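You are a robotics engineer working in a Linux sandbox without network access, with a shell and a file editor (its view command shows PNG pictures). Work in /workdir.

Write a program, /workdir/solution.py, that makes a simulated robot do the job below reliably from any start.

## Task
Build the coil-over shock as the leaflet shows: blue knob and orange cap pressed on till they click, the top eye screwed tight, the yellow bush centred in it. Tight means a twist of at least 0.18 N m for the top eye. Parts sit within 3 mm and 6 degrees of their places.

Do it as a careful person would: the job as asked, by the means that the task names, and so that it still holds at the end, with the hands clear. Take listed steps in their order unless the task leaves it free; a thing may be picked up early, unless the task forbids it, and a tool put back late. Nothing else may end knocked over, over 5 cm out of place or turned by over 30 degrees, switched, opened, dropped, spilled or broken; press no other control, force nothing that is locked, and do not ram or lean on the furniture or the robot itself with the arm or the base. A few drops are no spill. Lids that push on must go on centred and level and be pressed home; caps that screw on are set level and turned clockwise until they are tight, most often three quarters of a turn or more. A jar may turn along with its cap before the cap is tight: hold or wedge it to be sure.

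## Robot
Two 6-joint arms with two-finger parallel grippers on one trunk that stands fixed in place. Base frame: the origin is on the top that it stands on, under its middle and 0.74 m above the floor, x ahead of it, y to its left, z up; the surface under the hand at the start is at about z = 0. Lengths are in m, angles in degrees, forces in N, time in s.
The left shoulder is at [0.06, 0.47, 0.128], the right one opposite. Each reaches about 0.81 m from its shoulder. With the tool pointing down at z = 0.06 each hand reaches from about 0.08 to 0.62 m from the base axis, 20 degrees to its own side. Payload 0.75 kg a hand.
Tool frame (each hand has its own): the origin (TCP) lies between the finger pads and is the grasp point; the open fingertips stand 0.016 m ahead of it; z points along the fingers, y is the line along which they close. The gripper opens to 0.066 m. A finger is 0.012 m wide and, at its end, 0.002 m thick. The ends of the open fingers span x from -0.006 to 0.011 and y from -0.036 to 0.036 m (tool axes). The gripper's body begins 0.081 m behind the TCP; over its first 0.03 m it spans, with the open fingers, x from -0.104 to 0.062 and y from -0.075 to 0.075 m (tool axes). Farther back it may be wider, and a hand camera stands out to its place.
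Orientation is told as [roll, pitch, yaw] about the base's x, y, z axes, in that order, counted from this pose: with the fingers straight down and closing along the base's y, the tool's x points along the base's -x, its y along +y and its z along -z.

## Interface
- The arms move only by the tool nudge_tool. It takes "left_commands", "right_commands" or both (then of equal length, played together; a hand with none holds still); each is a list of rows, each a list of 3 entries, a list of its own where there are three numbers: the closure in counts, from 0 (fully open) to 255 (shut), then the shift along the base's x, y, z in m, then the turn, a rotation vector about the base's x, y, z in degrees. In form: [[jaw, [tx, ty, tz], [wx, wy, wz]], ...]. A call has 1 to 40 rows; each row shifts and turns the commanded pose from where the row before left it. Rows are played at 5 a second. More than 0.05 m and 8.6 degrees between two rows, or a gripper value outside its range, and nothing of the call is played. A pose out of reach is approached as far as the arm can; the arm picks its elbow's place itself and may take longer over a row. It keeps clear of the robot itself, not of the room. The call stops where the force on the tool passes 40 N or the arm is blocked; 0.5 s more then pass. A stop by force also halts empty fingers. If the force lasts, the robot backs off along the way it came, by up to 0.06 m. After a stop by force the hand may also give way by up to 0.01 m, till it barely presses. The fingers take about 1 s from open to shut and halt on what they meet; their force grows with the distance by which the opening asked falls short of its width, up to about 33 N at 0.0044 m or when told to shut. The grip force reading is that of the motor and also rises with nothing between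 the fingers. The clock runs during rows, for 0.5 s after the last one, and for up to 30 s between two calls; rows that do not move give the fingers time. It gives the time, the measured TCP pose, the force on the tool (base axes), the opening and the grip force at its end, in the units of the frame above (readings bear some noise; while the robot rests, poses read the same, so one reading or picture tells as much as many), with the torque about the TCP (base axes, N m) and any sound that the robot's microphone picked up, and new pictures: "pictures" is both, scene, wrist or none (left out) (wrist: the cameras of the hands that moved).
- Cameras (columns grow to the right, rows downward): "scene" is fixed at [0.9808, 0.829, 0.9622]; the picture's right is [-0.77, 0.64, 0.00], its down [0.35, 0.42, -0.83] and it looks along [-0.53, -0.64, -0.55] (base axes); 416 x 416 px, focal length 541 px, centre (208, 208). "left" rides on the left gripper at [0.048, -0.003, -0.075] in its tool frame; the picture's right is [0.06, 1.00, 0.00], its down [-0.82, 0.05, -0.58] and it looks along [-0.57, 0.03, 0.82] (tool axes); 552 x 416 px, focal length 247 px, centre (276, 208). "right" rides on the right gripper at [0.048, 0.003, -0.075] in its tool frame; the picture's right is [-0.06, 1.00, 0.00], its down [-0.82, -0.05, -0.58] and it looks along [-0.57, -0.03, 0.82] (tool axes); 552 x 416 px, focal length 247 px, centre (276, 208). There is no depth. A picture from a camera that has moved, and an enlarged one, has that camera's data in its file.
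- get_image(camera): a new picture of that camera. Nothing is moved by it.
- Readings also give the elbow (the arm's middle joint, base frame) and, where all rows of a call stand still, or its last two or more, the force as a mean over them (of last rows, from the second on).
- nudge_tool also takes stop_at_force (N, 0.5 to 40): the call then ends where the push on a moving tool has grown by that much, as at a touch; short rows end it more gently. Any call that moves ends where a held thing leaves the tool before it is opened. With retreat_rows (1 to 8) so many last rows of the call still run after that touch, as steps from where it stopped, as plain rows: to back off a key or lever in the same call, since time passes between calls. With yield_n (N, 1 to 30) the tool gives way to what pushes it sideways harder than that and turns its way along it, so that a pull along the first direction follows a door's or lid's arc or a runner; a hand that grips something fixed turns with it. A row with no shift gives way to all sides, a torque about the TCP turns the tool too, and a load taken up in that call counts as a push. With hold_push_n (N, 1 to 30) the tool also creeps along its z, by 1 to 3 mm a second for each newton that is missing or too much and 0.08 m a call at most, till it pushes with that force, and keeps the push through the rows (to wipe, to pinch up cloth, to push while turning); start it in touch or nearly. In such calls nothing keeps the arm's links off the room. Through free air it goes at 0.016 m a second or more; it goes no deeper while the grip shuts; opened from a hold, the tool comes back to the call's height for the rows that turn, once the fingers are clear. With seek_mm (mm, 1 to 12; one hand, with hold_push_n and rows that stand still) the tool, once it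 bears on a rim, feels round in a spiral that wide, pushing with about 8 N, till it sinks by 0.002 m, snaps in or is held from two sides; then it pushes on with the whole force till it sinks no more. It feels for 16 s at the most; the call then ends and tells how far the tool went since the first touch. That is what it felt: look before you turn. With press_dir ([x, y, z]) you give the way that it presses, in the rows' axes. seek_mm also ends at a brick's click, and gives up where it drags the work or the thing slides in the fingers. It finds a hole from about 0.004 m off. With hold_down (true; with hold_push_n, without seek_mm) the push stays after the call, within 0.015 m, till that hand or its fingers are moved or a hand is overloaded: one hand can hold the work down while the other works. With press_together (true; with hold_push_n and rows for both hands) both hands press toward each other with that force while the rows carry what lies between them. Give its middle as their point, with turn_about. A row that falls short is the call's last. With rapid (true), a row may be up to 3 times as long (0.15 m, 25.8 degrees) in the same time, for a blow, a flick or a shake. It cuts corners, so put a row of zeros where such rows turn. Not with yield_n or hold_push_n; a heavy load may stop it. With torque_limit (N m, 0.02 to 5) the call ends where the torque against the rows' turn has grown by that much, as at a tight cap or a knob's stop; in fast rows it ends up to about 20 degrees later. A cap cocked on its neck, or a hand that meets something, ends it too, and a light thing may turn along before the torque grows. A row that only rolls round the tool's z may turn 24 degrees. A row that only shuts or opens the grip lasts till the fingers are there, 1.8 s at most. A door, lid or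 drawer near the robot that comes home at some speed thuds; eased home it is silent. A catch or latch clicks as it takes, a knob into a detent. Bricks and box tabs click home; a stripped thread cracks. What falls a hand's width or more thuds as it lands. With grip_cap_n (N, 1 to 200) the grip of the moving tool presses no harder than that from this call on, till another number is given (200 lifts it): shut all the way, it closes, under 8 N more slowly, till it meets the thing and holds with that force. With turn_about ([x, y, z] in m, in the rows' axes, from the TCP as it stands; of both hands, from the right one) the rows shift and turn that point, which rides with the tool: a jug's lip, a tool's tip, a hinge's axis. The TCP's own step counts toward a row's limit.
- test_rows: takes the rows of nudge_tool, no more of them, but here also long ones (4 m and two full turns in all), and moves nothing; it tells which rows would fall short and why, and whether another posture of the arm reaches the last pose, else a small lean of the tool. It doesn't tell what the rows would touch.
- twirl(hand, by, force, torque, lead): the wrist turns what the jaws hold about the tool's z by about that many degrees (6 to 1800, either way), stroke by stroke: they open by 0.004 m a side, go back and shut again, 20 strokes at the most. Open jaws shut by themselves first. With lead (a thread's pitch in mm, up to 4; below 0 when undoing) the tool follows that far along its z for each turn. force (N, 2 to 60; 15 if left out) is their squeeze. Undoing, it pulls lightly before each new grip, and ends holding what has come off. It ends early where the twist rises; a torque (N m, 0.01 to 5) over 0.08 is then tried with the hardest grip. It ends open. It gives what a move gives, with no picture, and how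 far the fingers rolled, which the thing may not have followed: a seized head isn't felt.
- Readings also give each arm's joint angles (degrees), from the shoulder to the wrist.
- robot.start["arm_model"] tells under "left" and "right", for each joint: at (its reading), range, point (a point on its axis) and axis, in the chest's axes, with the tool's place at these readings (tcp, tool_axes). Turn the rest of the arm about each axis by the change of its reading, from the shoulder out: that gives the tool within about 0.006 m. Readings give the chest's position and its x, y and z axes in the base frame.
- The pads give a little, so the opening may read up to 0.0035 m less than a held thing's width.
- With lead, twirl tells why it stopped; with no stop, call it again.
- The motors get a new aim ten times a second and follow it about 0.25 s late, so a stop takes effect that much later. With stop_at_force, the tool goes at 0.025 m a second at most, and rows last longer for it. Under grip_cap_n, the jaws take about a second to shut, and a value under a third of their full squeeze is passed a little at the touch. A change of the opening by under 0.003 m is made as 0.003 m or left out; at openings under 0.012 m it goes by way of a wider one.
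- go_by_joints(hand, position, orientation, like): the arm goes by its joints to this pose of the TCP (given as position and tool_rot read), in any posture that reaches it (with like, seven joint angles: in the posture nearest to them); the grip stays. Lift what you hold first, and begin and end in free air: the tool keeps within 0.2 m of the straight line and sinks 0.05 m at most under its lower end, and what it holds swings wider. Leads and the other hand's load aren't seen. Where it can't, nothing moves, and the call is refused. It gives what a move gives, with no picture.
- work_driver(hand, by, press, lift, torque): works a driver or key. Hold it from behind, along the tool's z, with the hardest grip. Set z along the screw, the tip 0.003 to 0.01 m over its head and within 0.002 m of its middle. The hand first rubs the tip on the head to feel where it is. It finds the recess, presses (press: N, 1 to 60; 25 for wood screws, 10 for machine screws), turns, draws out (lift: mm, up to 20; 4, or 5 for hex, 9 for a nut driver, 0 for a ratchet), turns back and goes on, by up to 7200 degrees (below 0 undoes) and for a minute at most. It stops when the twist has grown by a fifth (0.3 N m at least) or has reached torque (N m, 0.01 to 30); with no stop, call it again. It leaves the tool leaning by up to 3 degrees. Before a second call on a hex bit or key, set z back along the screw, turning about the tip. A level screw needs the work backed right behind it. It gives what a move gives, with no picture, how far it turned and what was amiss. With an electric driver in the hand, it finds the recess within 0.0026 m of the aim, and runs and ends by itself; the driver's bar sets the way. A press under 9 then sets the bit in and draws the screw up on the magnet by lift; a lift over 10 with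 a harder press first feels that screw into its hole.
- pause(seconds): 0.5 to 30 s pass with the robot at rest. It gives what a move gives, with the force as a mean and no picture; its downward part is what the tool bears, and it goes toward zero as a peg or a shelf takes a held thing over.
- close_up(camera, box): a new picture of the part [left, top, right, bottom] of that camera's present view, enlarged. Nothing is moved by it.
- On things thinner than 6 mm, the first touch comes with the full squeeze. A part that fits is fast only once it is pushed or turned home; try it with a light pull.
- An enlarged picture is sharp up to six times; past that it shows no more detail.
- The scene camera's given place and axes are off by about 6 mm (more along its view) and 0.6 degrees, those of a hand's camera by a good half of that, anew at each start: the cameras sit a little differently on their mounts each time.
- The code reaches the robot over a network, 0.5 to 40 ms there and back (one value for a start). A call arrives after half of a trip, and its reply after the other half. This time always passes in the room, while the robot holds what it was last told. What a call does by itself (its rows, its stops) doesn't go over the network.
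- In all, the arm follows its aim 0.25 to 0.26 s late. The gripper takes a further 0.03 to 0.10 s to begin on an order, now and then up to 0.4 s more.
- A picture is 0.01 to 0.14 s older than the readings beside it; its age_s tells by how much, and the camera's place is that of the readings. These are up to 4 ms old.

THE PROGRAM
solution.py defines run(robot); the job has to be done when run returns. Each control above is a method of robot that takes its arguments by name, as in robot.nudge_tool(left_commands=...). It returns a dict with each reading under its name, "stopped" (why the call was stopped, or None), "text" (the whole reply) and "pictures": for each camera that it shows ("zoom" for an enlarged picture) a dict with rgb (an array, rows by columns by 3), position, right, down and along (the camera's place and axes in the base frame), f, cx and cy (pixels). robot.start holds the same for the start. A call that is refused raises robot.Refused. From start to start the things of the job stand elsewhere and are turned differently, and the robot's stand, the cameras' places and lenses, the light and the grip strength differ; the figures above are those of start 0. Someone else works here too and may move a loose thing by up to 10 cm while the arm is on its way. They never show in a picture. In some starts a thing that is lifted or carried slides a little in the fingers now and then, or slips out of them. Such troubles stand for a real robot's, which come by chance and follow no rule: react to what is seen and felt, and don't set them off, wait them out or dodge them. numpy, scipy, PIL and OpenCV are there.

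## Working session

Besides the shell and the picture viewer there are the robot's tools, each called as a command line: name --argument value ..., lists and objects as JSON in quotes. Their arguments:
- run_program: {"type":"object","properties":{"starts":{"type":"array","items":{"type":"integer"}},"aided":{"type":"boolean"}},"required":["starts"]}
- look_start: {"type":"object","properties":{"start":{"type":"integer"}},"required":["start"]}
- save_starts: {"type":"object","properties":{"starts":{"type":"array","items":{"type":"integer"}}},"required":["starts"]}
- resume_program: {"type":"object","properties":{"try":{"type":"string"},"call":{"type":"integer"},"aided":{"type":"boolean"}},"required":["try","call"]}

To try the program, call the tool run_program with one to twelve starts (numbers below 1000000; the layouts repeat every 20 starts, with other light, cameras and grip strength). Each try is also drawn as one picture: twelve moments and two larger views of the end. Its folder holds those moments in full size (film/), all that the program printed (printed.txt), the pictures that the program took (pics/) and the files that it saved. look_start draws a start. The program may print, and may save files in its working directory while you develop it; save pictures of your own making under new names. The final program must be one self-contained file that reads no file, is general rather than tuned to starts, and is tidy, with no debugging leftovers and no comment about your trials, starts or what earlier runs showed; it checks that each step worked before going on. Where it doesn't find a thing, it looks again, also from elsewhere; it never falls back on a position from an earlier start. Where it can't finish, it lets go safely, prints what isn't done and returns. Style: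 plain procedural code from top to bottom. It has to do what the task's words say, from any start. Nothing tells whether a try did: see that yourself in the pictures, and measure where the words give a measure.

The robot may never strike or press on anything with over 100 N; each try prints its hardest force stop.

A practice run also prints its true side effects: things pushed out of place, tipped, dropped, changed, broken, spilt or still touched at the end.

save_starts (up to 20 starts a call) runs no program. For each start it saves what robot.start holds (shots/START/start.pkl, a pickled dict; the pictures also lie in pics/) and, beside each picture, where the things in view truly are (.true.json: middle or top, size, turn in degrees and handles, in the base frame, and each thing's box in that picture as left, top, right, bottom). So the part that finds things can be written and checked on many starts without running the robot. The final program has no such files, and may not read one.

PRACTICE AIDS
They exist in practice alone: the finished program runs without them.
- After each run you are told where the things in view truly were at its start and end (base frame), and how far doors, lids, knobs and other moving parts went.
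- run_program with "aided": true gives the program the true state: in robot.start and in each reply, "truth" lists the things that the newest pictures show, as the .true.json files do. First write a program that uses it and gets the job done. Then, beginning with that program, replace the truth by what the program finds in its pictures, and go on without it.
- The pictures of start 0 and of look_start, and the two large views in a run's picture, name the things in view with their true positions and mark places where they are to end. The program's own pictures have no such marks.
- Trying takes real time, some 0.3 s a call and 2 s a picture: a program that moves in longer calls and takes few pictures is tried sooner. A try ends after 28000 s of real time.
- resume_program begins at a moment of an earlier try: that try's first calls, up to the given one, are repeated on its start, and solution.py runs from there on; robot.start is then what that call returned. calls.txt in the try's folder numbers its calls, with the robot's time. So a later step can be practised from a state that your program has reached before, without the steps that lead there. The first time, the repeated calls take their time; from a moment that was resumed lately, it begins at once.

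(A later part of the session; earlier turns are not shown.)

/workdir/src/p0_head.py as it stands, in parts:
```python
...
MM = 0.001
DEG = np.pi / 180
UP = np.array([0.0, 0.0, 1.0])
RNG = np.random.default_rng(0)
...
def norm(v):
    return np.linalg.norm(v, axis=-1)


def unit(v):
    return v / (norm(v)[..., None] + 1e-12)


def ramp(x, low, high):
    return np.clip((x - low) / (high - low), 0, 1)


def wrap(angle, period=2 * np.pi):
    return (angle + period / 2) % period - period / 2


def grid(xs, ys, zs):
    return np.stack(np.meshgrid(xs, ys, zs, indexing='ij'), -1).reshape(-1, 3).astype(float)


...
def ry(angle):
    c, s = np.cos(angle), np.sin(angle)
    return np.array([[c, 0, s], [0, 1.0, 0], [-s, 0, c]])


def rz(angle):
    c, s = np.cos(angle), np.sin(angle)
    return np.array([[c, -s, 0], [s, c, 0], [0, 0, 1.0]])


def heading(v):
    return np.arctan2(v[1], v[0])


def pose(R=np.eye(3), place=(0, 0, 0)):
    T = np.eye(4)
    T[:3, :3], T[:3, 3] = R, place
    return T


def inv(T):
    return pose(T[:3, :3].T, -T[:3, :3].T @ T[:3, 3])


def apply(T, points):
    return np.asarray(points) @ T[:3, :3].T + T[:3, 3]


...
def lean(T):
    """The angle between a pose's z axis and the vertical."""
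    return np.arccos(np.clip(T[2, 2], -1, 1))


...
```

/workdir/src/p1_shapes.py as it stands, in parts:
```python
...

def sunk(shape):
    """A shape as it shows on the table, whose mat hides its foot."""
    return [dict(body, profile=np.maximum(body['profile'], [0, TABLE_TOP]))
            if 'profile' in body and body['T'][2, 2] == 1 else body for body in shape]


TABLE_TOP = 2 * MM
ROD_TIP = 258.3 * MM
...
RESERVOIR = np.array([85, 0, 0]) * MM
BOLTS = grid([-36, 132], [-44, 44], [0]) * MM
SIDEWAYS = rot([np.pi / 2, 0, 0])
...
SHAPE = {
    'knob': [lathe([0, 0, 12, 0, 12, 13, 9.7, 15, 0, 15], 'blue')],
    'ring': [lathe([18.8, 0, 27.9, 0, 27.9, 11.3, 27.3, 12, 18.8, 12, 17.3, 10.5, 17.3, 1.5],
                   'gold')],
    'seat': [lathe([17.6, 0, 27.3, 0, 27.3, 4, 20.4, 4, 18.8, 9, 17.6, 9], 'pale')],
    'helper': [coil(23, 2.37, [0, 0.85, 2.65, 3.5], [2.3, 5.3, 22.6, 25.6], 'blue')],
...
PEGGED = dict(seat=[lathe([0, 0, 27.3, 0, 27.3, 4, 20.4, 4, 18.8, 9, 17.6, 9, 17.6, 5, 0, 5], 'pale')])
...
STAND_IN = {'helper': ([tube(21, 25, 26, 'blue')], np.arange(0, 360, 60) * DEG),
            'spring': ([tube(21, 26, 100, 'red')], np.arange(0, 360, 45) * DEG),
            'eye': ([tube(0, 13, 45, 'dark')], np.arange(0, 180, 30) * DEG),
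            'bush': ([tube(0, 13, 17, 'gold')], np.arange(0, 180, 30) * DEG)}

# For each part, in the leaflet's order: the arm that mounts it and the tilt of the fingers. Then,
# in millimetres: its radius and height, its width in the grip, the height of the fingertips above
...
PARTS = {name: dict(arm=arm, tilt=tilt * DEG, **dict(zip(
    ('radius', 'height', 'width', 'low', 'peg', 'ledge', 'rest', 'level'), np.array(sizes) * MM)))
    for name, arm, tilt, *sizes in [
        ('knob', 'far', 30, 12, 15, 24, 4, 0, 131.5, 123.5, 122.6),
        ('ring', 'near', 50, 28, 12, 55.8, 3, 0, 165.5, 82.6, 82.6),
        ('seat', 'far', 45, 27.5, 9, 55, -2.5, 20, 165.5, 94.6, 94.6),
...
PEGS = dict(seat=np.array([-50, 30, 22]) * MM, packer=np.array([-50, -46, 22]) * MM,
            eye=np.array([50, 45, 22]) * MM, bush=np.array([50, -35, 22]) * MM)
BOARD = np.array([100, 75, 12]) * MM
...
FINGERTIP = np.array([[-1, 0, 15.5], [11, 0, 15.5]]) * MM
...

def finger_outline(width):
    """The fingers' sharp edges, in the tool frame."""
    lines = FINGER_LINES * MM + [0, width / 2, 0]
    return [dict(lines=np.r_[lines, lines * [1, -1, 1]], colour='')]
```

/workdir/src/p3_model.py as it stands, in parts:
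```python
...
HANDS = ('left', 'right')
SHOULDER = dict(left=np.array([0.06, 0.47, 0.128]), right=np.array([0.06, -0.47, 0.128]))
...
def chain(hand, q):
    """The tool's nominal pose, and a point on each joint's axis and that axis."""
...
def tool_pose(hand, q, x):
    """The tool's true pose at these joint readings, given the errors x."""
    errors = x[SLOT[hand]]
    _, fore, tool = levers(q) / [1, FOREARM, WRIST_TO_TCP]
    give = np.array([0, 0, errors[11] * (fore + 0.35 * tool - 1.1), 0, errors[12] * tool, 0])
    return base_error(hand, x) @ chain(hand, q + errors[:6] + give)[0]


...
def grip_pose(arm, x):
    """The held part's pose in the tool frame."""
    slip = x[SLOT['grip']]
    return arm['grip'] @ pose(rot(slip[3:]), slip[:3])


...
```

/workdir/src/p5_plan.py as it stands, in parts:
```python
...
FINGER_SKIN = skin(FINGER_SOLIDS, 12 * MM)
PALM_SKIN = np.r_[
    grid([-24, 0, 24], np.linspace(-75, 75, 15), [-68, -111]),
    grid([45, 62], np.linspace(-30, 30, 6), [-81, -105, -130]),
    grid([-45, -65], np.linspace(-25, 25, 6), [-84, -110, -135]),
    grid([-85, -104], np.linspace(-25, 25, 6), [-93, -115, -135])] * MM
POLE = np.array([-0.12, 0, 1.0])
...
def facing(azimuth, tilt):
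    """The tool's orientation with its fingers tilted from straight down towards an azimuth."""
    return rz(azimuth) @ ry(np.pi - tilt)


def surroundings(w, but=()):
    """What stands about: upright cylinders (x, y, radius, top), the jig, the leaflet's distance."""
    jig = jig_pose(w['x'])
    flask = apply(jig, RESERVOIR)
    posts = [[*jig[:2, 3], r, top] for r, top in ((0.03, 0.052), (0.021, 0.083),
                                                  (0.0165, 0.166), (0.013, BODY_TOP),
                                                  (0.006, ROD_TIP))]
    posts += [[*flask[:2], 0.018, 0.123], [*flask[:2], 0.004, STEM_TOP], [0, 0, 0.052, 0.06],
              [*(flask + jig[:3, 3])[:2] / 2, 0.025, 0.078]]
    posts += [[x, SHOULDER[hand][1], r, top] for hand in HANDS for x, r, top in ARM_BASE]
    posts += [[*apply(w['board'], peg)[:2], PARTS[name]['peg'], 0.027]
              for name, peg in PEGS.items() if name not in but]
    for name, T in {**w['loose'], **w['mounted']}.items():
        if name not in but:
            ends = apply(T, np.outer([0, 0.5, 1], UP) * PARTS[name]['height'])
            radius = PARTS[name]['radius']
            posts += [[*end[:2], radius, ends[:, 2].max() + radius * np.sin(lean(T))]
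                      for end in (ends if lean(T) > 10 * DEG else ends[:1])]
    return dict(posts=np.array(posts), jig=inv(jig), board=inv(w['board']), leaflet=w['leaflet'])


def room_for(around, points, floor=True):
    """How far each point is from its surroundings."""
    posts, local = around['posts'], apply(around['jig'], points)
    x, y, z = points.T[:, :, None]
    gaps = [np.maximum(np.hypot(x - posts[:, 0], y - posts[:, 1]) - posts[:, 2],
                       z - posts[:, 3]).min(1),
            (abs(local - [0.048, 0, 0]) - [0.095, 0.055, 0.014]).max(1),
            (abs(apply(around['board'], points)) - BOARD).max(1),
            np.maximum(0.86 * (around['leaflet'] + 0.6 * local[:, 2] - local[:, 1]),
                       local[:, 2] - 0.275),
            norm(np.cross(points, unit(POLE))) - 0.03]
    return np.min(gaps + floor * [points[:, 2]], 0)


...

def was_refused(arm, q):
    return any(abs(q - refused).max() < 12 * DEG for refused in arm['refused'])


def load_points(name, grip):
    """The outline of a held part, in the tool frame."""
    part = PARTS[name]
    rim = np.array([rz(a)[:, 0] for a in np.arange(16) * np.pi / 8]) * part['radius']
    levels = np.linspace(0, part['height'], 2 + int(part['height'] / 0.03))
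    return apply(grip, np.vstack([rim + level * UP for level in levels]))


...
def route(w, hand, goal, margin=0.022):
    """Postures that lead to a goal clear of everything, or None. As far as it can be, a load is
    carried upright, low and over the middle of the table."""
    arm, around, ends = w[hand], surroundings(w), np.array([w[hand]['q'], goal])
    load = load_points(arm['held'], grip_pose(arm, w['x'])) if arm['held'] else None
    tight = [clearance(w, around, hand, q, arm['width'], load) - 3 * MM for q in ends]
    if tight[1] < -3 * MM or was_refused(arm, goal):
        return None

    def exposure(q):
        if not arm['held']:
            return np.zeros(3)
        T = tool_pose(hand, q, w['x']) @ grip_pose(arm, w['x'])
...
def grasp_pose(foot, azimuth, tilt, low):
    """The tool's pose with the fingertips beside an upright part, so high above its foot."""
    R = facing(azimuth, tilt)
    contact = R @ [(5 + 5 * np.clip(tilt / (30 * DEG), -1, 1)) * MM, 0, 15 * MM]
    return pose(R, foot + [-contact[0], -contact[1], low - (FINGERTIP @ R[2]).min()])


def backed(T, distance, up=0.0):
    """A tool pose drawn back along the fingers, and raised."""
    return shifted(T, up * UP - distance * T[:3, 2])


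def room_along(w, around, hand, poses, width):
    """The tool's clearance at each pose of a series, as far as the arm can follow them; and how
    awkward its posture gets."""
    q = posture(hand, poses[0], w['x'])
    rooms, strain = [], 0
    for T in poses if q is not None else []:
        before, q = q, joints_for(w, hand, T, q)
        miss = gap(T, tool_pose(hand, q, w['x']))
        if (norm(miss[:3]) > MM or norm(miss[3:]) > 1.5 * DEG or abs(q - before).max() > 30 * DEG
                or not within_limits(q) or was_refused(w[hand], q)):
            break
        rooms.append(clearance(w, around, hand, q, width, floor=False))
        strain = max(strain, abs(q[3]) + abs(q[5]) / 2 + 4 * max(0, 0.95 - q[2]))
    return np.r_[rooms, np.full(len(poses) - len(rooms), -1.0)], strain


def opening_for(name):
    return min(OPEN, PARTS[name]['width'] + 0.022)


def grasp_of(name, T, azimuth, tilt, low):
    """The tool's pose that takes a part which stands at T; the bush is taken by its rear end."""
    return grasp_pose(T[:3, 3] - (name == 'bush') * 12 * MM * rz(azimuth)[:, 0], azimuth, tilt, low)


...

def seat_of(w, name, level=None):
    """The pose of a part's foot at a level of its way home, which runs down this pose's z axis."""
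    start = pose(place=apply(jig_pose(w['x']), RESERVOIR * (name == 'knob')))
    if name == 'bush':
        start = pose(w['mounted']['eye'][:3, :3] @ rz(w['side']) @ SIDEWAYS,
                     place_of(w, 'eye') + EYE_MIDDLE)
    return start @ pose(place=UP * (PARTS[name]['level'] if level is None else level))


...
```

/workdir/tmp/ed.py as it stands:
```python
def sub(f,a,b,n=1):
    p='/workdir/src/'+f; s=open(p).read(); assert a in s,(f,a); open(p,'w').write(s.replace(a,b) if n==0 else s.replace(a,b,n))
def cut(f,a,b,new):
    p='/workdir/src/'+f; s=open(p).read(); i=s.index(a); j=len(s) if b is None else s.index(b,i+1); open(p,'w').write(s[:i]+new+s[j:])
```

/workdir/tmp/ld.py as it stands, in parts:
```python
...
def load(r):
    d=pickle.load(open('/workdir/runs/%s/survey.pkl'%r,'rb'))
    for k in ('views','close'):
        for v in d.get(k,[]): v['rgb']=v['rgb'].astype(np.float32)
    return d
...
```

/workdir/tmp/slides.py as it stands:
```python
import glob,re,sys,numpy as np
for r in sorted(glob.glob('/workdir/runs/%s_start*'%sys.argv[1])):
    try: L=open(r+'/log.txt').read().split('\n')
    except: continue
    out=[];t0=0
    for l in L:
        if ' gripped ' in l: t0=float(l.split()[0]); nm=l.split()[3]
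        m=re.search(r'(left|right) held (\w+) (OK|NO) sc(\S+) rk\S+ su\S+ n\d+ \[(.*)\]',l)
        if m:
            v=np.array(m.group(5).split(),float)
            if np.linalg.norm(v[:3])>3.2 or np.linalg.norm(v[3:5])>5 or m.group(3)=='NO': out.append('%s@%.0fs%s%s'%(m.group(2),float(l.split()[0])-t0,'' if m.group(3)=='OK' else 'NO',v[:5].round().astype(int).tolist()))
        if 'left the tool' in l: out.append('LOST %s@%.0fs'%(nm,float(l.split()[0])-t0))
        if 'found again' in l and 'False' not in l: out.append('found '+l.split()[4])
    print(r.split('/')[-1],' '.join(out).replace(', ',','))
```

```bash
cd /workdir; python3 tmp/slides.py '037*' | cut -c1-200; cat tmp/lg.sh; tmp/lg.sh 037_start45 'see#|REPLY|found|plan|travel|grip|FAILED' 170 'STEP spring' | head -50
```

```text
037_start40 knob@2s[1,-3,-2,-1,-1] cone@2s[-4,0,-2,-1,-2]
037_start42 cone@2s[3,3,-2,0,0]
037_start45 ring@10s[0,0,-3,1,0] cone@2s[2,3,-1,-1,1] LOST spring@6s
037_start46 cone@2s[0,-4,-2,2,0] spring@9s[2,3,-5,1,0] LOST eye@3s found eye
037_start48 found coupler cone@2s[-2,4,-1,0,2]
037_start50 cone@2s[0,-4,-1,1,0]
037_start52 cone@2s[3,1,-1,-1,2]
037_start53 found perch
037_start54 knob@2s[2,-4,-1,0,0] knob@2s[2,-3,-1,-1,0] seat@40s[0,0,0,13,1] cone@2s[4,2,-1,0,0]
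037_start57 helper@11s[-1,2,-3,1,-1] cone@2s[-1,3,-1,-1,-1] spring@10s[0,4,-5,1,-1]
037_start58 knob@2s[-1,3,-1,1,1] found ring cone@2s[-2,3,-2,-1,0] found perch
037_start59 cone@2s[-2,3,-1,1,1] found perch
#!/bin/bash
# usage: lg.sh run [regex] [width] [from-regex]
sed -n "/${4:-.}/,\$p" runs/$1*/log.txt | grep -E "${2:-REPLY|REFUSED|found again|set down|WIGGLE|FAILED|NO WAY}" | sed 's/np.float64//g; s/array//g; s/  */ /g; s/\[ /[/g; s/\([0-9]\.[0-9][0-9][0-9]\)[0-9]*/\1/g' | cut -c1-${3:-170}
 475.4 c394 plan spring 2 {'hand': 'left', 'azimuth': (-0.918), 'tilt': 0.523, 'low': (0.078), 'ease': (1.015)}
 478.2 c395 travel left [0.22 0.26 0.14] (2, ([-52.02, -34.03, 144.17, 0.39, 40.91, -1.19]))
 480.8 c398 see#192 left spring OK sc0.82 rk1.46 su3.8 n486 [-0.46 -1.15 1.63 0.1 0.04 -0.48]
 483.5 c400 see#193 left spring OK sc0.82 rk1.43 su4.4 n542 [0.22 -0.61 1.22 -0.02 0.04 2.28]
 489.1 c403 gripped spring 0.054 [0.57 -0.81 -0.44 -0.13 0.04 -0.23]
 491.1 c405 see#194 left held spring OK sc0.82 rk1.44 su0.7 n544 [0.11 -0.67 0.75 -0.22 -0.01 1.27]
 491.1 c405 travel left [0.17 -0.02 0.37] (3, ([-77.07, 14.79, 46.92, 0.77, 89.5 , -1.67]))
 495.1 c407 REPLY go_by_joints heard: thud | stopped (left hand): the held thing left the tool; the commanded pose is now the measured one
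 495.1 c407 travel left [0.17 -0.02 0.37] NO WAY
 502.8 c411 travel left [0.14 0.12 0.2 ] (1, ([-76.6 , 9.91, 84.46, 0.68, 101.74, -1.77]))
 503.9 c413 travel left [0.28 0.18 0.2 ] (1, ([-52.38, 3.23, 91.9 , 0.75, 90.87, -1.56]))
 505.2 c416 found spring 0.9 False
 505.2 c416 found again spring False
 505.2 c416 travel left [0.21 0.31 0.3 ] (1, ([-46.76, -17.64, 95.68, 0.79, 114.94, -21.44]))
 508.9 c418 travel left [0.26 0.17 0.31] (1, ([-56.91, -1.68, 76.67, 0.74, 101.04, 23.42]))
 510.3 c420 travel left [0.13 0.18 0.31] (1, ([-77.24, -32.48, 111.13, 0.89, 67.46, -1.96]))
 511.8 c422 travel left [0.09 0.14 0.31] (1, ([-85.21, -7.47, 83.29, 0.72, 100.34, -31.9 ]))
 513.2 c424 travel left [0.1 0.28 0.3 ] (1, ([-77.17, -19.55, 97.92, 0.65, 117.74, -1.89]))
 514.4 c427 found spring 0.9 False
 514.4 c427 found again spring False
 514.4 c427 travel left [0.3 0.47 0.32] (2, ([0.91, -20.05, 92.75, 0.65, 108.07, -0.91]))
 522.8 c429 travel right [0.21 -0.31 0.3 ] (1, ([47.09, -17.67, 95.82, 2.47, 111.78, 25.3 ]))
 524.5 c431 travel right [0.26 -0.17 0.31] (1, ([56.94, -1.5 , 76.44, 2.09, 98.06, -19.98]))
 525.9 c433 travel right [0.13 -0.18 0.31] (1, ([77.8 , -31.99, 111.13, 1.01, 64.04, 6.02]))
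 527.4 c435 travel right [0.09 -0.14 0.31] (1, ([85.13, -6.87, 82.79, 1.94, 97.31, 35.18]))
 528.9 c437 travel right [0.11 -0.28 0.3 ] (1, ([77.37, -19.08, 97.72, 2.42, 114.51, 5.59]))
 530.0 c440 found spring 0.9 False
 530.0 c440 found again spring False
 530.0 c440 travel right [0.3 -0.47 0.32] (2, ([-0.1 , -20.85, 93.66, 2.69, 105.03, 4.46]))
 539.7 c442 travel left [0.21 0.31 0.3 ] (1, ([-46.76, -17.64, 95.68, 0.79, 114.94, -21.44]))
 541.4 c444 travel left [0.26 0.17 0.31] (1, ([-56.91, -1.68, 76.67, 0.74, 101.04, 23.42]))
 542.8 c446 travel left [0.13 0.18 0.31] (1, ([-77.24, -32.48, 111.13, 0.89, 67.46, -1.96]))
 544.3 c448 travel left [0.09 0.14 0.31] (1, ([-85.21, -7.47, 83.29, 0.72, 100.34, -31.9 ]))
 545.7 c450 travel left [0.1 0.28 0.3 ] (1, ([-77.17, -19.55, 97.92, 0.65, 117.74, -1.89]))
 546.9 c453 found spring 0.9 False
 546.9 c453 found again spring False
 546.9 c453 travel left [0.3 0.47 0.32] (2, ([0.91, -20.05, 92.75, 0.65, 108.07, -0.91]))
 553.2 c455 travel right [0.21 -0.31 0.3 ] (1, ([47.09, -17.67, 95.82, 2.47, 111.78, 25.3 ]))
 555.0 c457 travel right [0.26 -0.17 0.31] (1, ([56.94, -1.5 , 76.44, 2.09, 98.06, -19.98]))
 556.4 c459 travel right [0.13 -0.18 0.31] (1, ([77.8 , -31.99, 111.13, 1.01, 64.04, 6.02]))
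 557.8 c461 travel right [0.09 -0.14 0.31] (1, ([85.13, -6.87, 82.79, 1.94, 97.31, 35.18]))
 559.3 c463 travel right [0.11 -0.28 0.3 ] (1, ([77.37, -19.08, 97.72, 2.42, 114.51, 5.59]))
 560.5 c466 found spring 0.9 False
 560.5 c466 found again spring False
 560.5 c466 travel right [0.3 -0.47 0.32] (2, ([-0.1 , -20.85, 93.66, 2.69, 105.03, 4.46]))
 570.8 c468 travel left [0.21 0.31 0.3 ] (1, ([-46.76, -17.64, 95.68, 0.79, 114.94, -21.44]))
 572.5 c470 travel left [0.26 0.17 0.31] (1, ([-56.91, -1.68, 76.67, 0.74, 101.04, 23.42]))
 573.9 c472 travel left [0.13 0.18 0.31] (1, ([-77.24, -32.48, 111.13, 0.89, 67.46, -1.96]))
 575.3 c474 travel left [0.09 0.14 0.31] (1, ([-85.21, -7.47, 83.29, 0.72, 100.34, -31.9 ]))
 576.8 c476 travel left [0.1 0.28 0.3 ] (1, ([-77.17, -19.55, 97.92, 0.65, 117.74, -1.89]))
```

View /workdir/runs/037_start45/film.png

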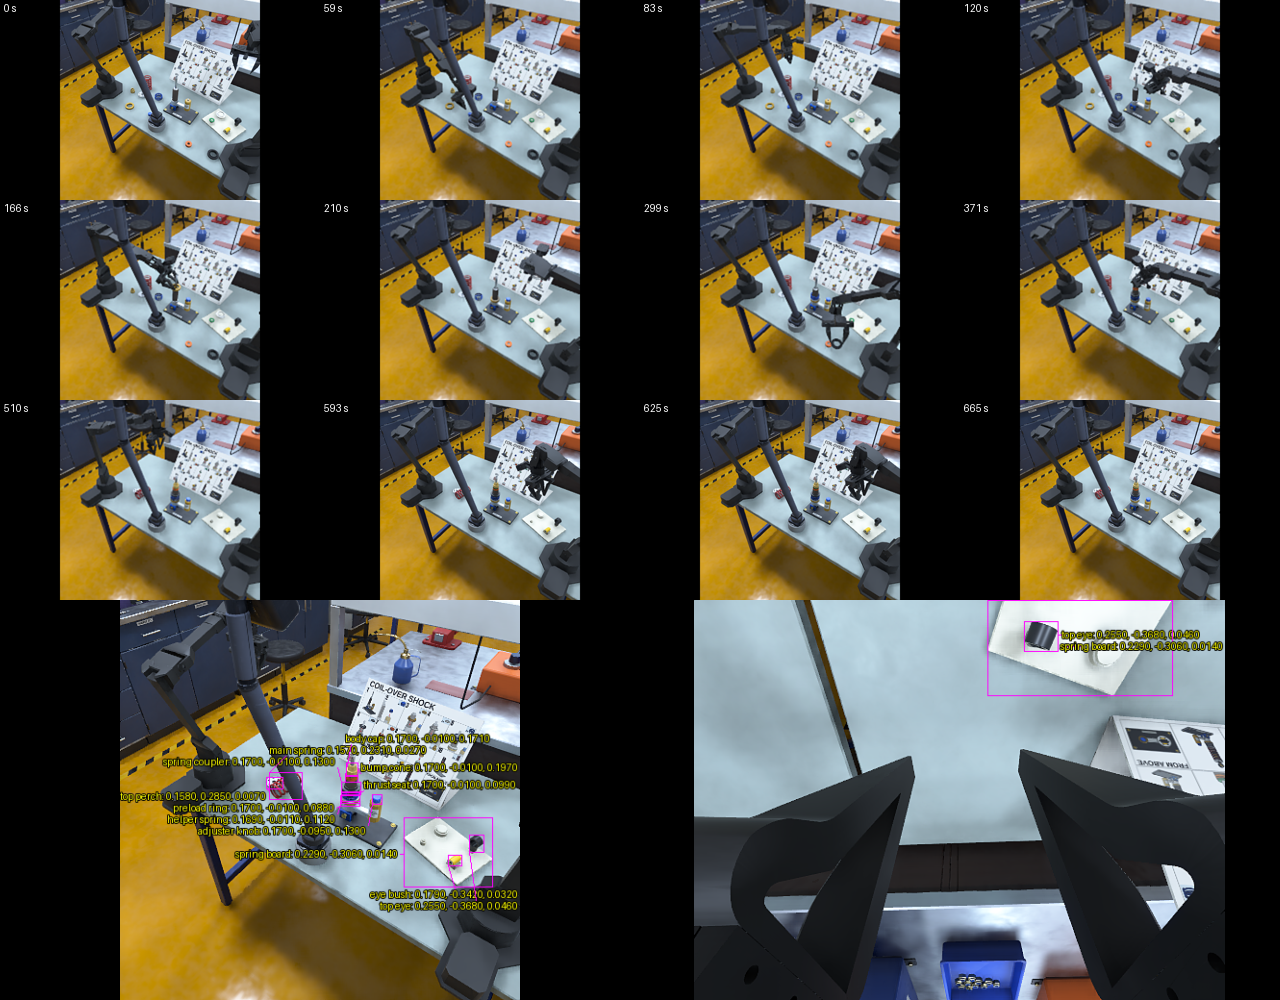

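```bash
cd /workdir; cat tmp/droplib.py; echo ----; cat exp.py; echo ----; cat tmp/st.py; cat tmp/ed.py; echo ---; python3 - <<'E'
import json,glob
f=sorted(glob.glob('shots/0/pics/*scene*.true.json')+glob.glob('shots/0/*.true.json'))[0]
d=json.load(open(f)); print(f); print(d if not isinstance(d,list) else d[:2])
E
cp -r src old/src_ctx6; grep -h -i "drop" runs/036_start*/log.txt | cut -c1-140 | head -50
```

```text
import time as _t
R2=np.random.default_rng(int(_t.time()*1e3)%100000)
def carry_and_drop(w,hand,name,frac=None):
    arm=w[hand]; way=plan_way(w,hand,name)
    park(w,HANDS[hand=='left'])
    path=route(w,hand,posture(hand,carry_pose(w,hand,top_of_way(name),way[0]),w['x']))
    qs=[q for a,b in zip([arm['q']]+path,path) for q in between(hand,a,b,0.04)]
    qs+=[qs[-1]]*2
    k=int((R2.random() if frac is None else frac)*len(qs)); k=min(max(k,1),len(qs)-1); rows=[]
    jaw=int(255*(1-min(OPEN,arm['width']+0.012)/OPEN))
    for i,q in enumerate(qs[:k+3]):
        for c in between(hand,arm['command'],q-sag(q),0.048):
            step=gap(chain(hand,c)[0],chain(hand,arm['command'])[0]); arm['command']=c
            rows.append([255 if i<k else jaw,step[:3].tolist(),(step[3:]/DEG).tolist()])
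    for f in range(0,len(rows),40): call(w,'nudge_tool',**{hand+'_commands':rows[f:f+40]})
    at=(tool_pose(hand,qs[k],w['x'])@grip_pose(arm,w['x']))[:3,3]
    set_jaws(w,hand,0)
    note('DROPPED',name,round(k/len(qs),2),(at*1e3).round(), 'from post',round(norm(at[:2]-w['x'][44:46])*1e3))
    return at
def get(w,name):
    for _ in range(4):
        if name not in w['loose'] and not find_again(w,name): return None
        plan=plan_fetch(w,name,w['loose'][name])
        if plan:
            if pick(w,name,plan): return plan['hand']
        else:
            plan=plan_staging(w,name)
            if plan and pick(w,name,plan) and set_down(w,plan['hand']): continue
        if holder(w): return None
        find_again(w,name,w['loose'].pop(name)[:3,3])
----
exec(open('/workdir/tmp/droplib.py').read())
for name in PARTS:
    hand=get(w,name)
    if not hand:
        if holder(w): let_go(w,holder(w))
        continue
    at=carry_and_drop(w,hand,name); w[hand]['held']=None; set_jaws(w,hand,OPEN); slide(w,hand,backed(tool(w,hand),0.03,0.02)); park(w,hand)
    v=look(w,'scene',at*[1,1,0]+0.04*UP,0.17); _os.makedirs('drop',exist_ok=True); cv2.imwrite('drop/%02d_%s.jpg'%(list(PARTS).index(name),name),v['rgb'][...,::-1])
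    r=w['robot'].get_image(camera='scene')
    key={'spring':'main spring','eye':'top eye','ring':'preload ring'}.get(name,name)
    tr=[t for t in r.get('truth',[]) if key in t.get('name','')]
    note('TRUTH',name,tr)
    if tr:
        c=np.array(tr[0].get('centre',tr[0].get('middle',[0,0,0])))
        if norm(c[:2]-w['x'][44:46])>0.02: w['loose'][name]=pose(place=c*[1,1,0])
----
import sys,glob,pickle; sys.path.insert(0,'/workdir')
from solution import *
import solution
def state(run,name):
    f=sorted(glob.glob(f'/workdir/runs/{run}*/state_{name}_*.pkl'))[0]; w,s=pickle.load(open(f,'rb'))
    for v in w['views'].values(): v['rgb']=v['rgb'].astype(np.float32)
    return w
def sub(f,a,b,n=1):
    p='/workdir/src/'+f; s=open(p).read(); assert a in s,(f,a); open(p,'w').write(s.replace(a,b) if n==0 else s.replace(a,b,n))
def cut(f,a,b,new):
    p='/workdir/src/'+f; s=open(p).read(); i=s.index(a); j=len(s) if b is None else s.index(b,i+1); open(p,'w').write(s[:i]+new+s[j:])
---
shots/0/pics/000_scene.true.json
{'time_s': 0.0, 'things': [{'name': 'preload ring', 'centre': [0.315, -0.33, 0.006], 'size': [0.056, 0.056, 0.012], 'yaw': 99.0, 'tilt': 0, 'foot_top_z': [0.0, 0.012], 'box': [121, 223, 140, 237]}, {'name': 'thrust seat', 'centre': [0.014, 0.165, 0.027], 'size': [0.055, 0.055, 0.009], 'yaw': 87.0, 'tilt': 0, 'foot_top_z': [0.022, 0.031], 'box': [314, 258, 335, 272]}, {'name': 'helper spring', 'centre': [0.149, -0.219, 0.014], 'size': [0.052, 0.052, 0.028], 'yaw': 95.0, 'tilt': 0, 'foot_top_z': [0.0, 0.028], 'box': [188, 215, 205, 231]}, {'name': 'spring coupler', 'centre': [0.198, 0.22, 0.009], 'size': [0.055, 0.055, 0.018], 'yaw': 73.0, 'tilt': 0, 'foot_top_z': [0.0, 0.018], 'box': [281, 303, 304, 321]}, {'name': 'travel packer', 'centre': [0.09, 0.16, 0.025], 'size':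 [0.031, 0.031, 0.005], 'yaw': 87.0, 'tilt': 0, 'foot_top_z': [0.022, 0.027], 'box': [298, 272, 311, 281]}, {'name': 'bump cone', 'centre': [0.222, -0.31, 0.015], 'size': [0.031, 0.031, 0.03], 'yaw': 108.0, 'tilt': 0, 'foot_top_z': [0.0, 0.03], 'box': [154, 213, 164, 226]}, {'name': 'main spring', 'centre': [0.016, -0.194, 0.051], 'size': [0.055, 0.055, 0.102], 'yaw': 52.0, 'tilt': 0, 'foot_top_z': [0.0, 0.102], 'box': [226, 184, 244, 220]}, {'name': 'top perch', 'centre': [0.148, -0.304, 0.007], 'size': [0.055, 0.055, 0.013], 'yaw': 74.0, 'tilt': 0, 'foot_top_z': [0.0, 0.013], 'box': [171, 207, 188, 219]}, {'name': 'eye bush', 'centre': [0.084, 0.261, 0.032], 'size': [0.02, 0.032, 0.02], 'yaw': 87.0, 'tilt': 6, 'foot_top_z': [0.021, 0.043], 'box': [330, 288, 343, 299]}, {'name': 'body cap', 'centre': [0.258, 0.045, 0.006], 'size': [0.034, 0.034, 0.012], 'yaw': 125.0, 'tilt': 0, 'foot_top_z': [0.0, 0.012], 'box': [221, 280, 234, 292]}, {'name': 'top eye', 'centre': [0.004, 0.265, 0.046], 'size': [0.032, 0.022, 0.047], 'yaw': 87.0, 'tilt': 0, 'foot_top_z': [0.022, 0.069], 'box': [352, 268, 366, 286]}, {'name': 'adjuster knob', 'centre': [0.317, -0.226, 0.008], 'size': [0.024, 0.024, 0.015], 'yaw': 107.0, 'tilt': 0, 'foot_top_z': [0.0, 0.015], 'box': [145, 242, 154, 250]}]}
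 122.9 c83 DROPPED knob 0.41 [ 93.  44. 251.] from post 98
 156.2 c103 DROPPED ring 0.77 [154.  33. 294.] from post 48
 189.8 c124 DROPPED seat 0.84 [131. -71. 280.] from post 73
 218.7 c143 DROPPED helper 0.77 [173. -12. 279.] from post 0
 274.6 c184 DROPPED coupler 0.73 [138. -29. 283.] from post 39
 305.0 c207 DROPPED cap 0.33 [ 148. -139.  183.] from post 131
 334.6 c230 DROPPED packer 0.36 [ 218. -219.  232.] from post 213
 365.3 c250 DROPPED cone 0.71 [232.  86. 279.] from post 114
 393.4 c268 DROPPED spring 0.88 [173. -11. 278.] from post 0
 418.5 c287 DROPPED perch 0.07 [166. 182.  94.] from post 193
 446.8 c307 DROPPED eye 0.81 [195. -37. 279.] from post 34
  92.4 c64 DROPPED knob 0.4 [207. -18. 142.] from post 109
 120.0 c85 DROPPED ring 0.02 [ 283. -308.   68.] from post 264
 153.9 c107 DROPPED seat 0.85 [ 176. -127.  286.] from post 58
 186.2 c130 DROPPED helper 0.29 [ 192. -176.  138.] from post 105
 219.1 c153 DROPPED coupler 0.83 [129. -91. 280.] from post 1
 247.8 c175 DROPPED cap 0.44 [307.  29. 271.] from post 215
 276.7 c199 DROPPED packer 0.07 [ 95. 141. 125.] from post 235
 306.1 c218 DROPPED cone 0.94 [130. -91. 279.] from post 0
 412.8 c300 DROPPED spring 0.53 [ 278. -186.  302.] from post 175
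 451.0 c331 DROPPED perch 0.52 [ 129. -230.  263.] from post 138
 478.5 c351 DROPPED eye 0.21 [ 42. 131. 129.] from post 240
  72.5 c41 DROPPED knob 0.57 [110.  56. 202.] from post 74
 105.2 c63 DROPPED ring 0.95 [173.  93. 279.] from post 0
 132.7 c83 DROPPED seat 0.32 [248.  14. 111.] from post 109
 189.4 c124 DROPPED helper 0.13 [305. 144. 117.] from post 142
 221.8 c145 DROPPED coupler 0.73 [131.  23. 332.] from post 81
 247.8 c165 DROPPED cap 0.12 [ 71. -96. 115.] from post 214
 274.0 c184 DROPPED packer 0.57 [185.  -9. 268.] from post 102
 302.8 c205 DROPPED cone 0.26 [228. 305. 190.] from post 220
 329.7 c223 DROPPED spring 0.47 [305. 271. 307.] from post 222
 372.2 c258 DROPPED perch 0.27 [160. 248. 125.] from post 156
 400.9 c279 DROPPED eye 0.48 [289. -40. 233.] from post 177
  71.0 c43 DROPPED knob 0.33 [279. -58. 116.] from post 157
 111.0 c63 DROPPED ring 0.58 [ 190. -158.  225.] from post 95
 149.2 c88 DROPPED seat 0.84 [118. -18. 287.] from post 70
 180.5 c111 DROPPED helper 0.04 [  48. -175.   42.] from post 117
 216.2 c134 DROPPED coupler 0.91 [126. -87. 279.] from post 0
 241.1 c153 DROPPED cap 0.06 [258. 158.  95.] from post 278
 267.1 c172 DROPPED packer 0.73 [129. -57. 280.] from post 30
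 295.2 c192 DROPPED cone 0.03 [ 223. -389.   43.] from post 317
 328.8 c215 DROPPED spring 0.39 [  25. -145.  195.] from post 117
 357.8 c236 DROPPED perch 0.67 [ 138. -124.  295.] from post 39
 387.2 c257 DROPPED eye 0.3 [118. 168. 330.] from post 254
```

```bash
cd /workdir; cat > tmp/e1.py <<'E'
exec(open('/workdir/tmp/ed.py').read())
# ---------------- shapes
cut('p1_shapes.py','def sunk(shape):','TABLE_TOP =','')
sub('p1_shapes.py',"""BOLTS = grid""","""PLATE_MIDDLE, PLATE = np.array([[48, 0, 0], [95, 55, 10.4]]) * MM
BOLTS = grid""")
sub('p1_shapes.py',"""# For each part, in the leaflet's order""","""# Parts that are alike at both ends.
REVERSIBLE = ('ring', 'helper', 'coupler', 'packer', 'spring', 'bush')

# For each part, in the leaflet's order""")
sub('p1_shapes.py',"""def finger_outline(width):""","""def middle_of(name, T):
    return apply(T, UP * PARTS[name]['height'] / 2)


def turned_over(name, T):
    return T @ pose(ry(np.pi), UP * PARTS[name]['height'])


def stand_in(name):
    return STAND_IN.get(name, (SHAPE[name], [0]))


def lies(name):
    \"\"\"The poses in which a part can come to rest with its middle above the origin.\"\"\"
    found = [pose()]
    if name not in ('seat', 'perch', 'bush'):
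        radius = stand_in(name)[0][0]['profile'][:, 0].max()
        side = pose(ry(np.pi / 2), [-PARTS[name]['height'] / 2, 0, radius])
        found += [pose(rz(yaw)) @ side for yaw in np.arange(8) * np.pi / 8]
    return found + [turned_over(name, T) for T in found if name not in REVERSIBLE]


def shape_at(name, T):
    \"\"\"A loose part's shape as it shows: on its peg, or with its lower end in the table's mat.\"\"\"
    if name in PEGGED and T[2, 2] == 1 and T[2, 3] == PEGS[name][2]:
        return PEGGED[name]
    shape = [dict(body) for body in SHAPE[name]]
    for body in shape:
        if 'profile' in body and abs((T @ body['T'])[2, 2]) > 0.99:
            hidden = np.maximum(TABLE_TOP - T[2, 3] - T[2, 2] * body['profile'][:, 1], 0)
            body['profile'] = body['profile'] + np.outer(hidden, [0, T[2, 2]])
    return shape


def finger_outline(width):""")
# ---------------- clearance
sub('p5_plan.py',"""    posts += [[x, SHOULDER""","""    posts += [[*bolt[:2], 0.008, 0.0135] for bolt in apply(jig, BOLTS)]
    posts += [[x, SHOULDER""")
sub('p5_plan.py',"""            ends = apply(T, np.outer([0, 0.5, 1], UP) * PARTS[name]['height'])
            radius = PARTS[name]['radius']
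            posts += [[*end[:2], radius, ends[:, 2].max() + radius * np.sin(lean(T))]
                      for end in (ends if lean(T) > 10 * DEG else ends[:1])]
""","""            ends = apply(T, np.outer([0.5, 0, 1], UP) * PARTS[name]['height'])
            radius, slant = PARTS[name]['radius'], np.sin(lean(T))
            posts += [[*end[:2], radius, ends[:, 2].max() + radius * slant]
                      for end in (ends if slant > 0.2 else ends[:1])]
""")
cut('p5_plan.py','def room_for(','def was_refused','''def off_posts(around, points):
    x, y, radius, top = around['posts'].T
    return np.maximum(np.hypot(points[:, :1] - x, points[:, 1:2] - y) - radius,
                      points[:, 2:] - top).min(1)


def room_for(around, points, grazing=1):
    """How far each point is from its surroundings. Its height above the table, the board and the
    jig's plate counts so many times over."""
    local, scale = apply(around['jig'], points), [1, 1, grazing]
    return np.min([off_posts(around, points), points[:, 2] * grazing,
                   ((abs(local - PLATE_MIDDLE) - PLATE) * scale).max(1),
                   ((abs(apply(around['board'], points)) - BOARD) * scale).max(1),
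                   np.maximum(0.86 * (around['leaflet'] + 0.6 * local[:, 2] - local[:, 1]),
                              local[:, 2] - 0.275),
                   norm(np.cross(points, unit(POLE))) - 0.03], 0)


def clearance(w, around, hand, q, width, load=np.zeros((0, 3)), grazing=1):
    """How far the arm, and the points of a load given in its tool frame, are from all else."""
    T = tool_pose(hand, q, w['x'])
    finger = FINGER_SKIN + [0, width / 2, 0]
    _, _, elbow, wrist, _, _ = chain(hand, q)[1]
    links = np.r_[np.linspace(elbow, wrist, 8), np.linspace(wrist, apply(T, -0.12 * UP), 4)]
    return min(room_for(around, apply(T, np.r_[finger, finger * [1, -1, 1]]), grazing).min(),
               room_for(around, apply(T, np.r_[PALM_SKIN, load])).min(),
               room_for(around, links).min() - 0.04)


''')
sub('p5_plan.py',"grip_pose(arm, w['x'])) if arm['held'] else None","grip_pose(arm, w['x'])) if arm['held'] else PALM_SKIN[:0]")
sub('p5_plan.py',"width, floor=False))","width, grazing=25))")
cut('p5_plan.py','def grasp_of(','def seat_of','''def grasp_of(name, T, across, tilt, low):
    """The tool's pose that takes a part at T: the fingers close across it in about the given
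    direction, tilted to its axis. The bush is taken by its rear end."""
    if T[2, 2] < -0.7:
        T, low = turned_over(name, T), min(low, 1.5 * MM)
    spin = heading(across @ T[:3, :3]) - np.pi / 2
    if name in ('eye', 'bush'):
        spin -= wrap(spin, np.pi / 2)
    return T @ grasp_pose(-12 * MM * (name == 'bush') * rz(spin)[:, 0], spin, tilt, low)


def release_of(name, grip, spot, azimuth):
    """The tool's pose that has a held part on a spot of the table, or just above it, and as
    nearly upright as the hand's body allows."""
    load = np.r_[load_points(name, grip), FINGERTIP + MM * UP]
    for tilt in np.linspace(np.arctan2(-grip[0, 2], -grip[2, 2]), 0, 60):
        R = facing(azimuth, tilt)
        palm, foot = (PALM_SKIN @ R[2]).min() - 0.012, (load @ R[2]).min()
        if palm > foot - 0.02 * ramp(lean(pose(R) @ grip), 30 * DEG, 60 * DEG):
            break
    return pose(R, spot - np.r_[(R @ middle_of(name, grip))[:2], min(palm, foot)])


def easiest(w, hand, name, grasps):
    """Of several tool poses at a part, how easy the easiest is to come to and to leave, and that
    pose; or None."""
    around, found = surroundings(w, [name]), []
    for grasp in grasps:
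        if apply(grasp, np.r_[PALM_SKIN, FINGERTIP])[:, 2].min() > 0:
            poses = [backed(grasp, 0.04, 0.005), backed(grasp, 0.02), grasp, backed(grasp, 0, 0.03)]
            rooms, strain = room_along(w, around, hand, poses, opening_for(name))
            if rooms.min() > 3 * MM:
                ease = min(rooms.min() / 0.012, 1) - 0.15 * strain - abs(grasp[2, 1])
                found.append((ease + RNG.normal() * 0.02, grasp))
    return max(found, key=lambda option: option[0], default=None)


def plan_grasp(w, hand, name, T, tilt):
    """The easiest way for a hand to take a part at T with its fingers tilted so, or None."""
    spins = heading(T[2]) + np.arange(32) * np.pi / 16
    if name in ('eye', 'bush'):
        spins = np.array([90, 270] + [0, 180] * (name == 'eye')) * DEG
    for low in np.unique(np.maximum(PARTS[name]['low'], [-1, MM, 2.5 * MM])):
        best = easiest(w, hand, name, [grasp_of(name, T, T[:3, :3] @ rz(spin)[:, 1], tilt, low)
                                       for spin in spins])
        if best and best[0] > 0.15:
            return dict(hand=hand, across=best[1][:3, 1], tilt=tilt, low=low, ease=best[0],
                        grip=inv(best[1]) @ T)
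    return None


def plan_fetch(w, name, T):
    """The grasp with which a part at T can be mounted; None if that is too hard."""
    upright = lean(T) < 45 * DEG
    return plan_grasp(w, w[PARTS[name]['arm']], name, T, PARTS[name]['tilt']) if upright else None


def free_places(w, hand, name, start, grip):
    """Tool poses, the handiest first, in which a hand can set down a part that is now at start,
    such that it can be fetched well."""
    spots = np.r_[[start[:3, 3] * [1, 1, 0]],
                  grid(np.arange(0.03, 0.335, 0.03), np.arange(-0.39, 0.4, 0.03), [0])]
    room = room_for(surroundings(w, [name]), spots + MM * UP, 100) - PARTS[name]['radius']
    awkward = sum(abs(norm(spots - SHOULDER[h]) - 0.38) for h in (hand, w[PARTS[name]['arm']]))
    awkward += 0.5 * norm(spots - spots[0]) - 2 * np.minimum(room, 0.06)
    awkward[0] = -1
    order = np.argsort(awkward)
    release = release_of(name, grip, 0 * UP, 0)
    for spot in spots[order[room[order] > 0.012 + 0.02 * lean(release @ grip)]][:40]:
        best = easiest(w, hand, name, [pose(rz(azimuth), spot) @ release
                                       for azimuth in np.arange(24) * np.pi / 12])
        if best and best[0] > 0.4:
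            again = plan_fetch(w, name, pose(rz(heading((best[1] @ grip)[:3, 0])), spot))
            if again and again['ease'] > 0.55:
                yield best[1]


def plan_staging(w, name):
    """A grasp with which a part can be stood in a better place, the more upright the better."""
    start = w['loose'][name]
    options = [(T, tilt * DEG) for tilt in (25, 10, 40, -2, -10, -18, -30, -40, 50, 58, -50, -60, 75)
               for T in [start] + [turned_over(name, start)] * (name in REVERSIBLE)
               if T is start or abs(T[2, 2]) < 0.7]

    def left_leaning(option):
        grip = inv(grasp_of(name, option[0], option[0][:3, 1], option[1], MM)) @ option[0]
        return round(lean(release_of(name, grip, 0 * UP, 0) @ grip) / (8 * DEG))

    for T, tilt in sorted(options, key=left_leaning):
        for hand in sorted(HANDS, key=lambda hand: norm(T[:3, 3] - SHOULDER[hand])):
            plan = plan_grasp(w, hand, name, T, tilt)
            if plan and next(free_places(w, hand, name, T, plan['grip']), None) is not None:
                w['loose'][name] = T
                return plan
    return None


''')
E
python3 tmp/e1.py; cat tmp/t11.py | head -60
```

```text
exec(open('/workdir/tmp/t10.py').read().split("if __name__")[0])
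import solution
solution.note=lambda *a:None
def world(s):
    L=LAY[s]; w=dict(x=np.zeros(len(ERRORS)),doubt=np.diag(ERRORS**2),loose={},mounted={},side=0)
    facing_=s in (1,2,3,5,7,8,11,12,13,15,18,19)
    w['x'][SLOT['jig']]=[*L['post'],-np.pi/2 if facing_ else np.pi/2]
    w['near'],w['far']=HANDS if facing_ else HANDS[::-1]
    for h in HANDS: w[h]=dict(q=np.array([0,-20,92,0,108,0])*DEG,refused=[],held=None,width=0.066)
    for name in PARTS:
        try: t=truth(s,name)
        except IndexError: t=dict(yaw=0,centre={(5,'cone'):[0.138,0.31],(5,'knob'):[0.05,0.14],(14,'packer'):[0.082,0.14]}.get((s,name),[0.3,0]))
        w['loose'][name]=pose(rz(t['yaw']*DEG),[*t['centre'][:2],0.022*(name in PEGS)])
    w['board']=w['loose']['eye']@pose(place=-PEGS['eye'])
    w['leaflet']=max(0.15,0.06+max(apply(inv(jig_pose(w['x'])),T[:3,3])[1] for T in w['loose'].values()))
    return w
import time
LOG=[]
solution.note=lambda *a:LOG.append(a)
def rt(w,h,T):
    t=time.time(); q=posture(h,T,w['x']); r=None if q is None else route(w,h,q); t=time.time()-t
    if r is None: return '(NOROUTE)'
    w[h]['q']=q; a=LOG[-1]
    return ('' if a[2][0]==12 else '<L%d>'%a[2][0])+('' if t<2 else '<%ds>'%t)+('' if len(r)<7 else '<n%d>'%len(r))
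if __name__=='__main__':
  for s in range(int(sys.argv[1]),int(sys.argv[2])):
    w=world(s); out=[]
    for name,part in PARTS.items():
        hand=w[part['arm']]; g=plan_grasp(w,hand,name,w['loose'][name],part['tilt']); T=w['loose'][name]
        o=name[:3]+':'
        if g and g['ease']>0.15: o+='%d'%(10*g['ease'])
        else:
            st=plan_staging(w,name); o+='NONE' if not st else 'S%s%d'%(st['hand'][0],st['tilt']/DEG)
            if st:
                spot,az=next(free_places(w,st['hand'],name,T,st['tilt'])); h=st['hand']; G=grasp_of(name,T,st['azimuth'],st['tilt'],st['low'])
                w[h].update(held=name,grip=inv(G)@T,width=part['width'],q=posture(h,backed(G,0,0.032),w['x'])); del w['loose'][name]
                o+=rt(w,h,tool_on(pose(place=spot+0.03*UP),w[h]['grip'],az)); w[h]['held']=None
                T=pose(T[:3,:3],spot); w['loose'][name]=T; g=plan_grasp(w,hand,name,T,part['tilt'])
        if g:
            if name=='bush': T=pose(rz(g['azimuth']-np.pi/2),T[:3,3])
            w[hand]['held']=name; w[hand]['grip']=inv(grasp_of(name,T,g['azimuth'],g['tilt'],g['low']))@T
            del w['loose'][name]
            way=plan_way(w,hand,name)
            if not way: o+='(NO)'
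            else:
                Tt=carry_pose(w,hand,way[1],way[0]); q=posture(hand,Tt,w['x']); d=(way[1]-part['rest'])*1e3
                if d>4 and name not in('bush','seat','packer'): o+='(+%d)'%d
                if 0: o+=str((q[1:]/DEG).round().astype(int).tolist()).replace(' ','')
                if 0: o+='y%d'%round(wrap(heading((Tt@w[hand]['grip'])[:3,0])-w['x'][46],np.pi)/DEG)
                w[hand]['width']=part['width']; w[hand]['q']=posture(hand,backed(T@inv(w[hand]['grip']),0,0.032),w['x'])
                if w[hand]['q'] is None: o+='(q?)'; w[hand]['q']=np.array([0,-20,92,0,108,0])*DEG
                o+=rt(w,hand,carry_pose(w,hand,top_of_way(name),way[0]))
                yaw=heading((Tt@w[hand]['grip'])[:3,0])-25*DEG; w[hand]['q']=np.array([0,-20,92,0,108,0])*DEG
        w[hand]['held']=None; w['loose'].pop(name,None)
        w['mounted'][name]=seat_of(w,name)@pose(rz(yaw*(name=='eye')))@inv(LEADING_END[name])
        for h in HANDS: w[h].update(q=np.array([0,-20,92,0,108,0])*DEG,width=0.02)
        if name in PUSHES:
          for k in range(1+(name=='bush')):
            lv=part['rest']+(0.01 if name=='bush' else 0); p=plan_push(w,name,lv)
            if not p: o+='(NOPUSH%d)'%k
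```

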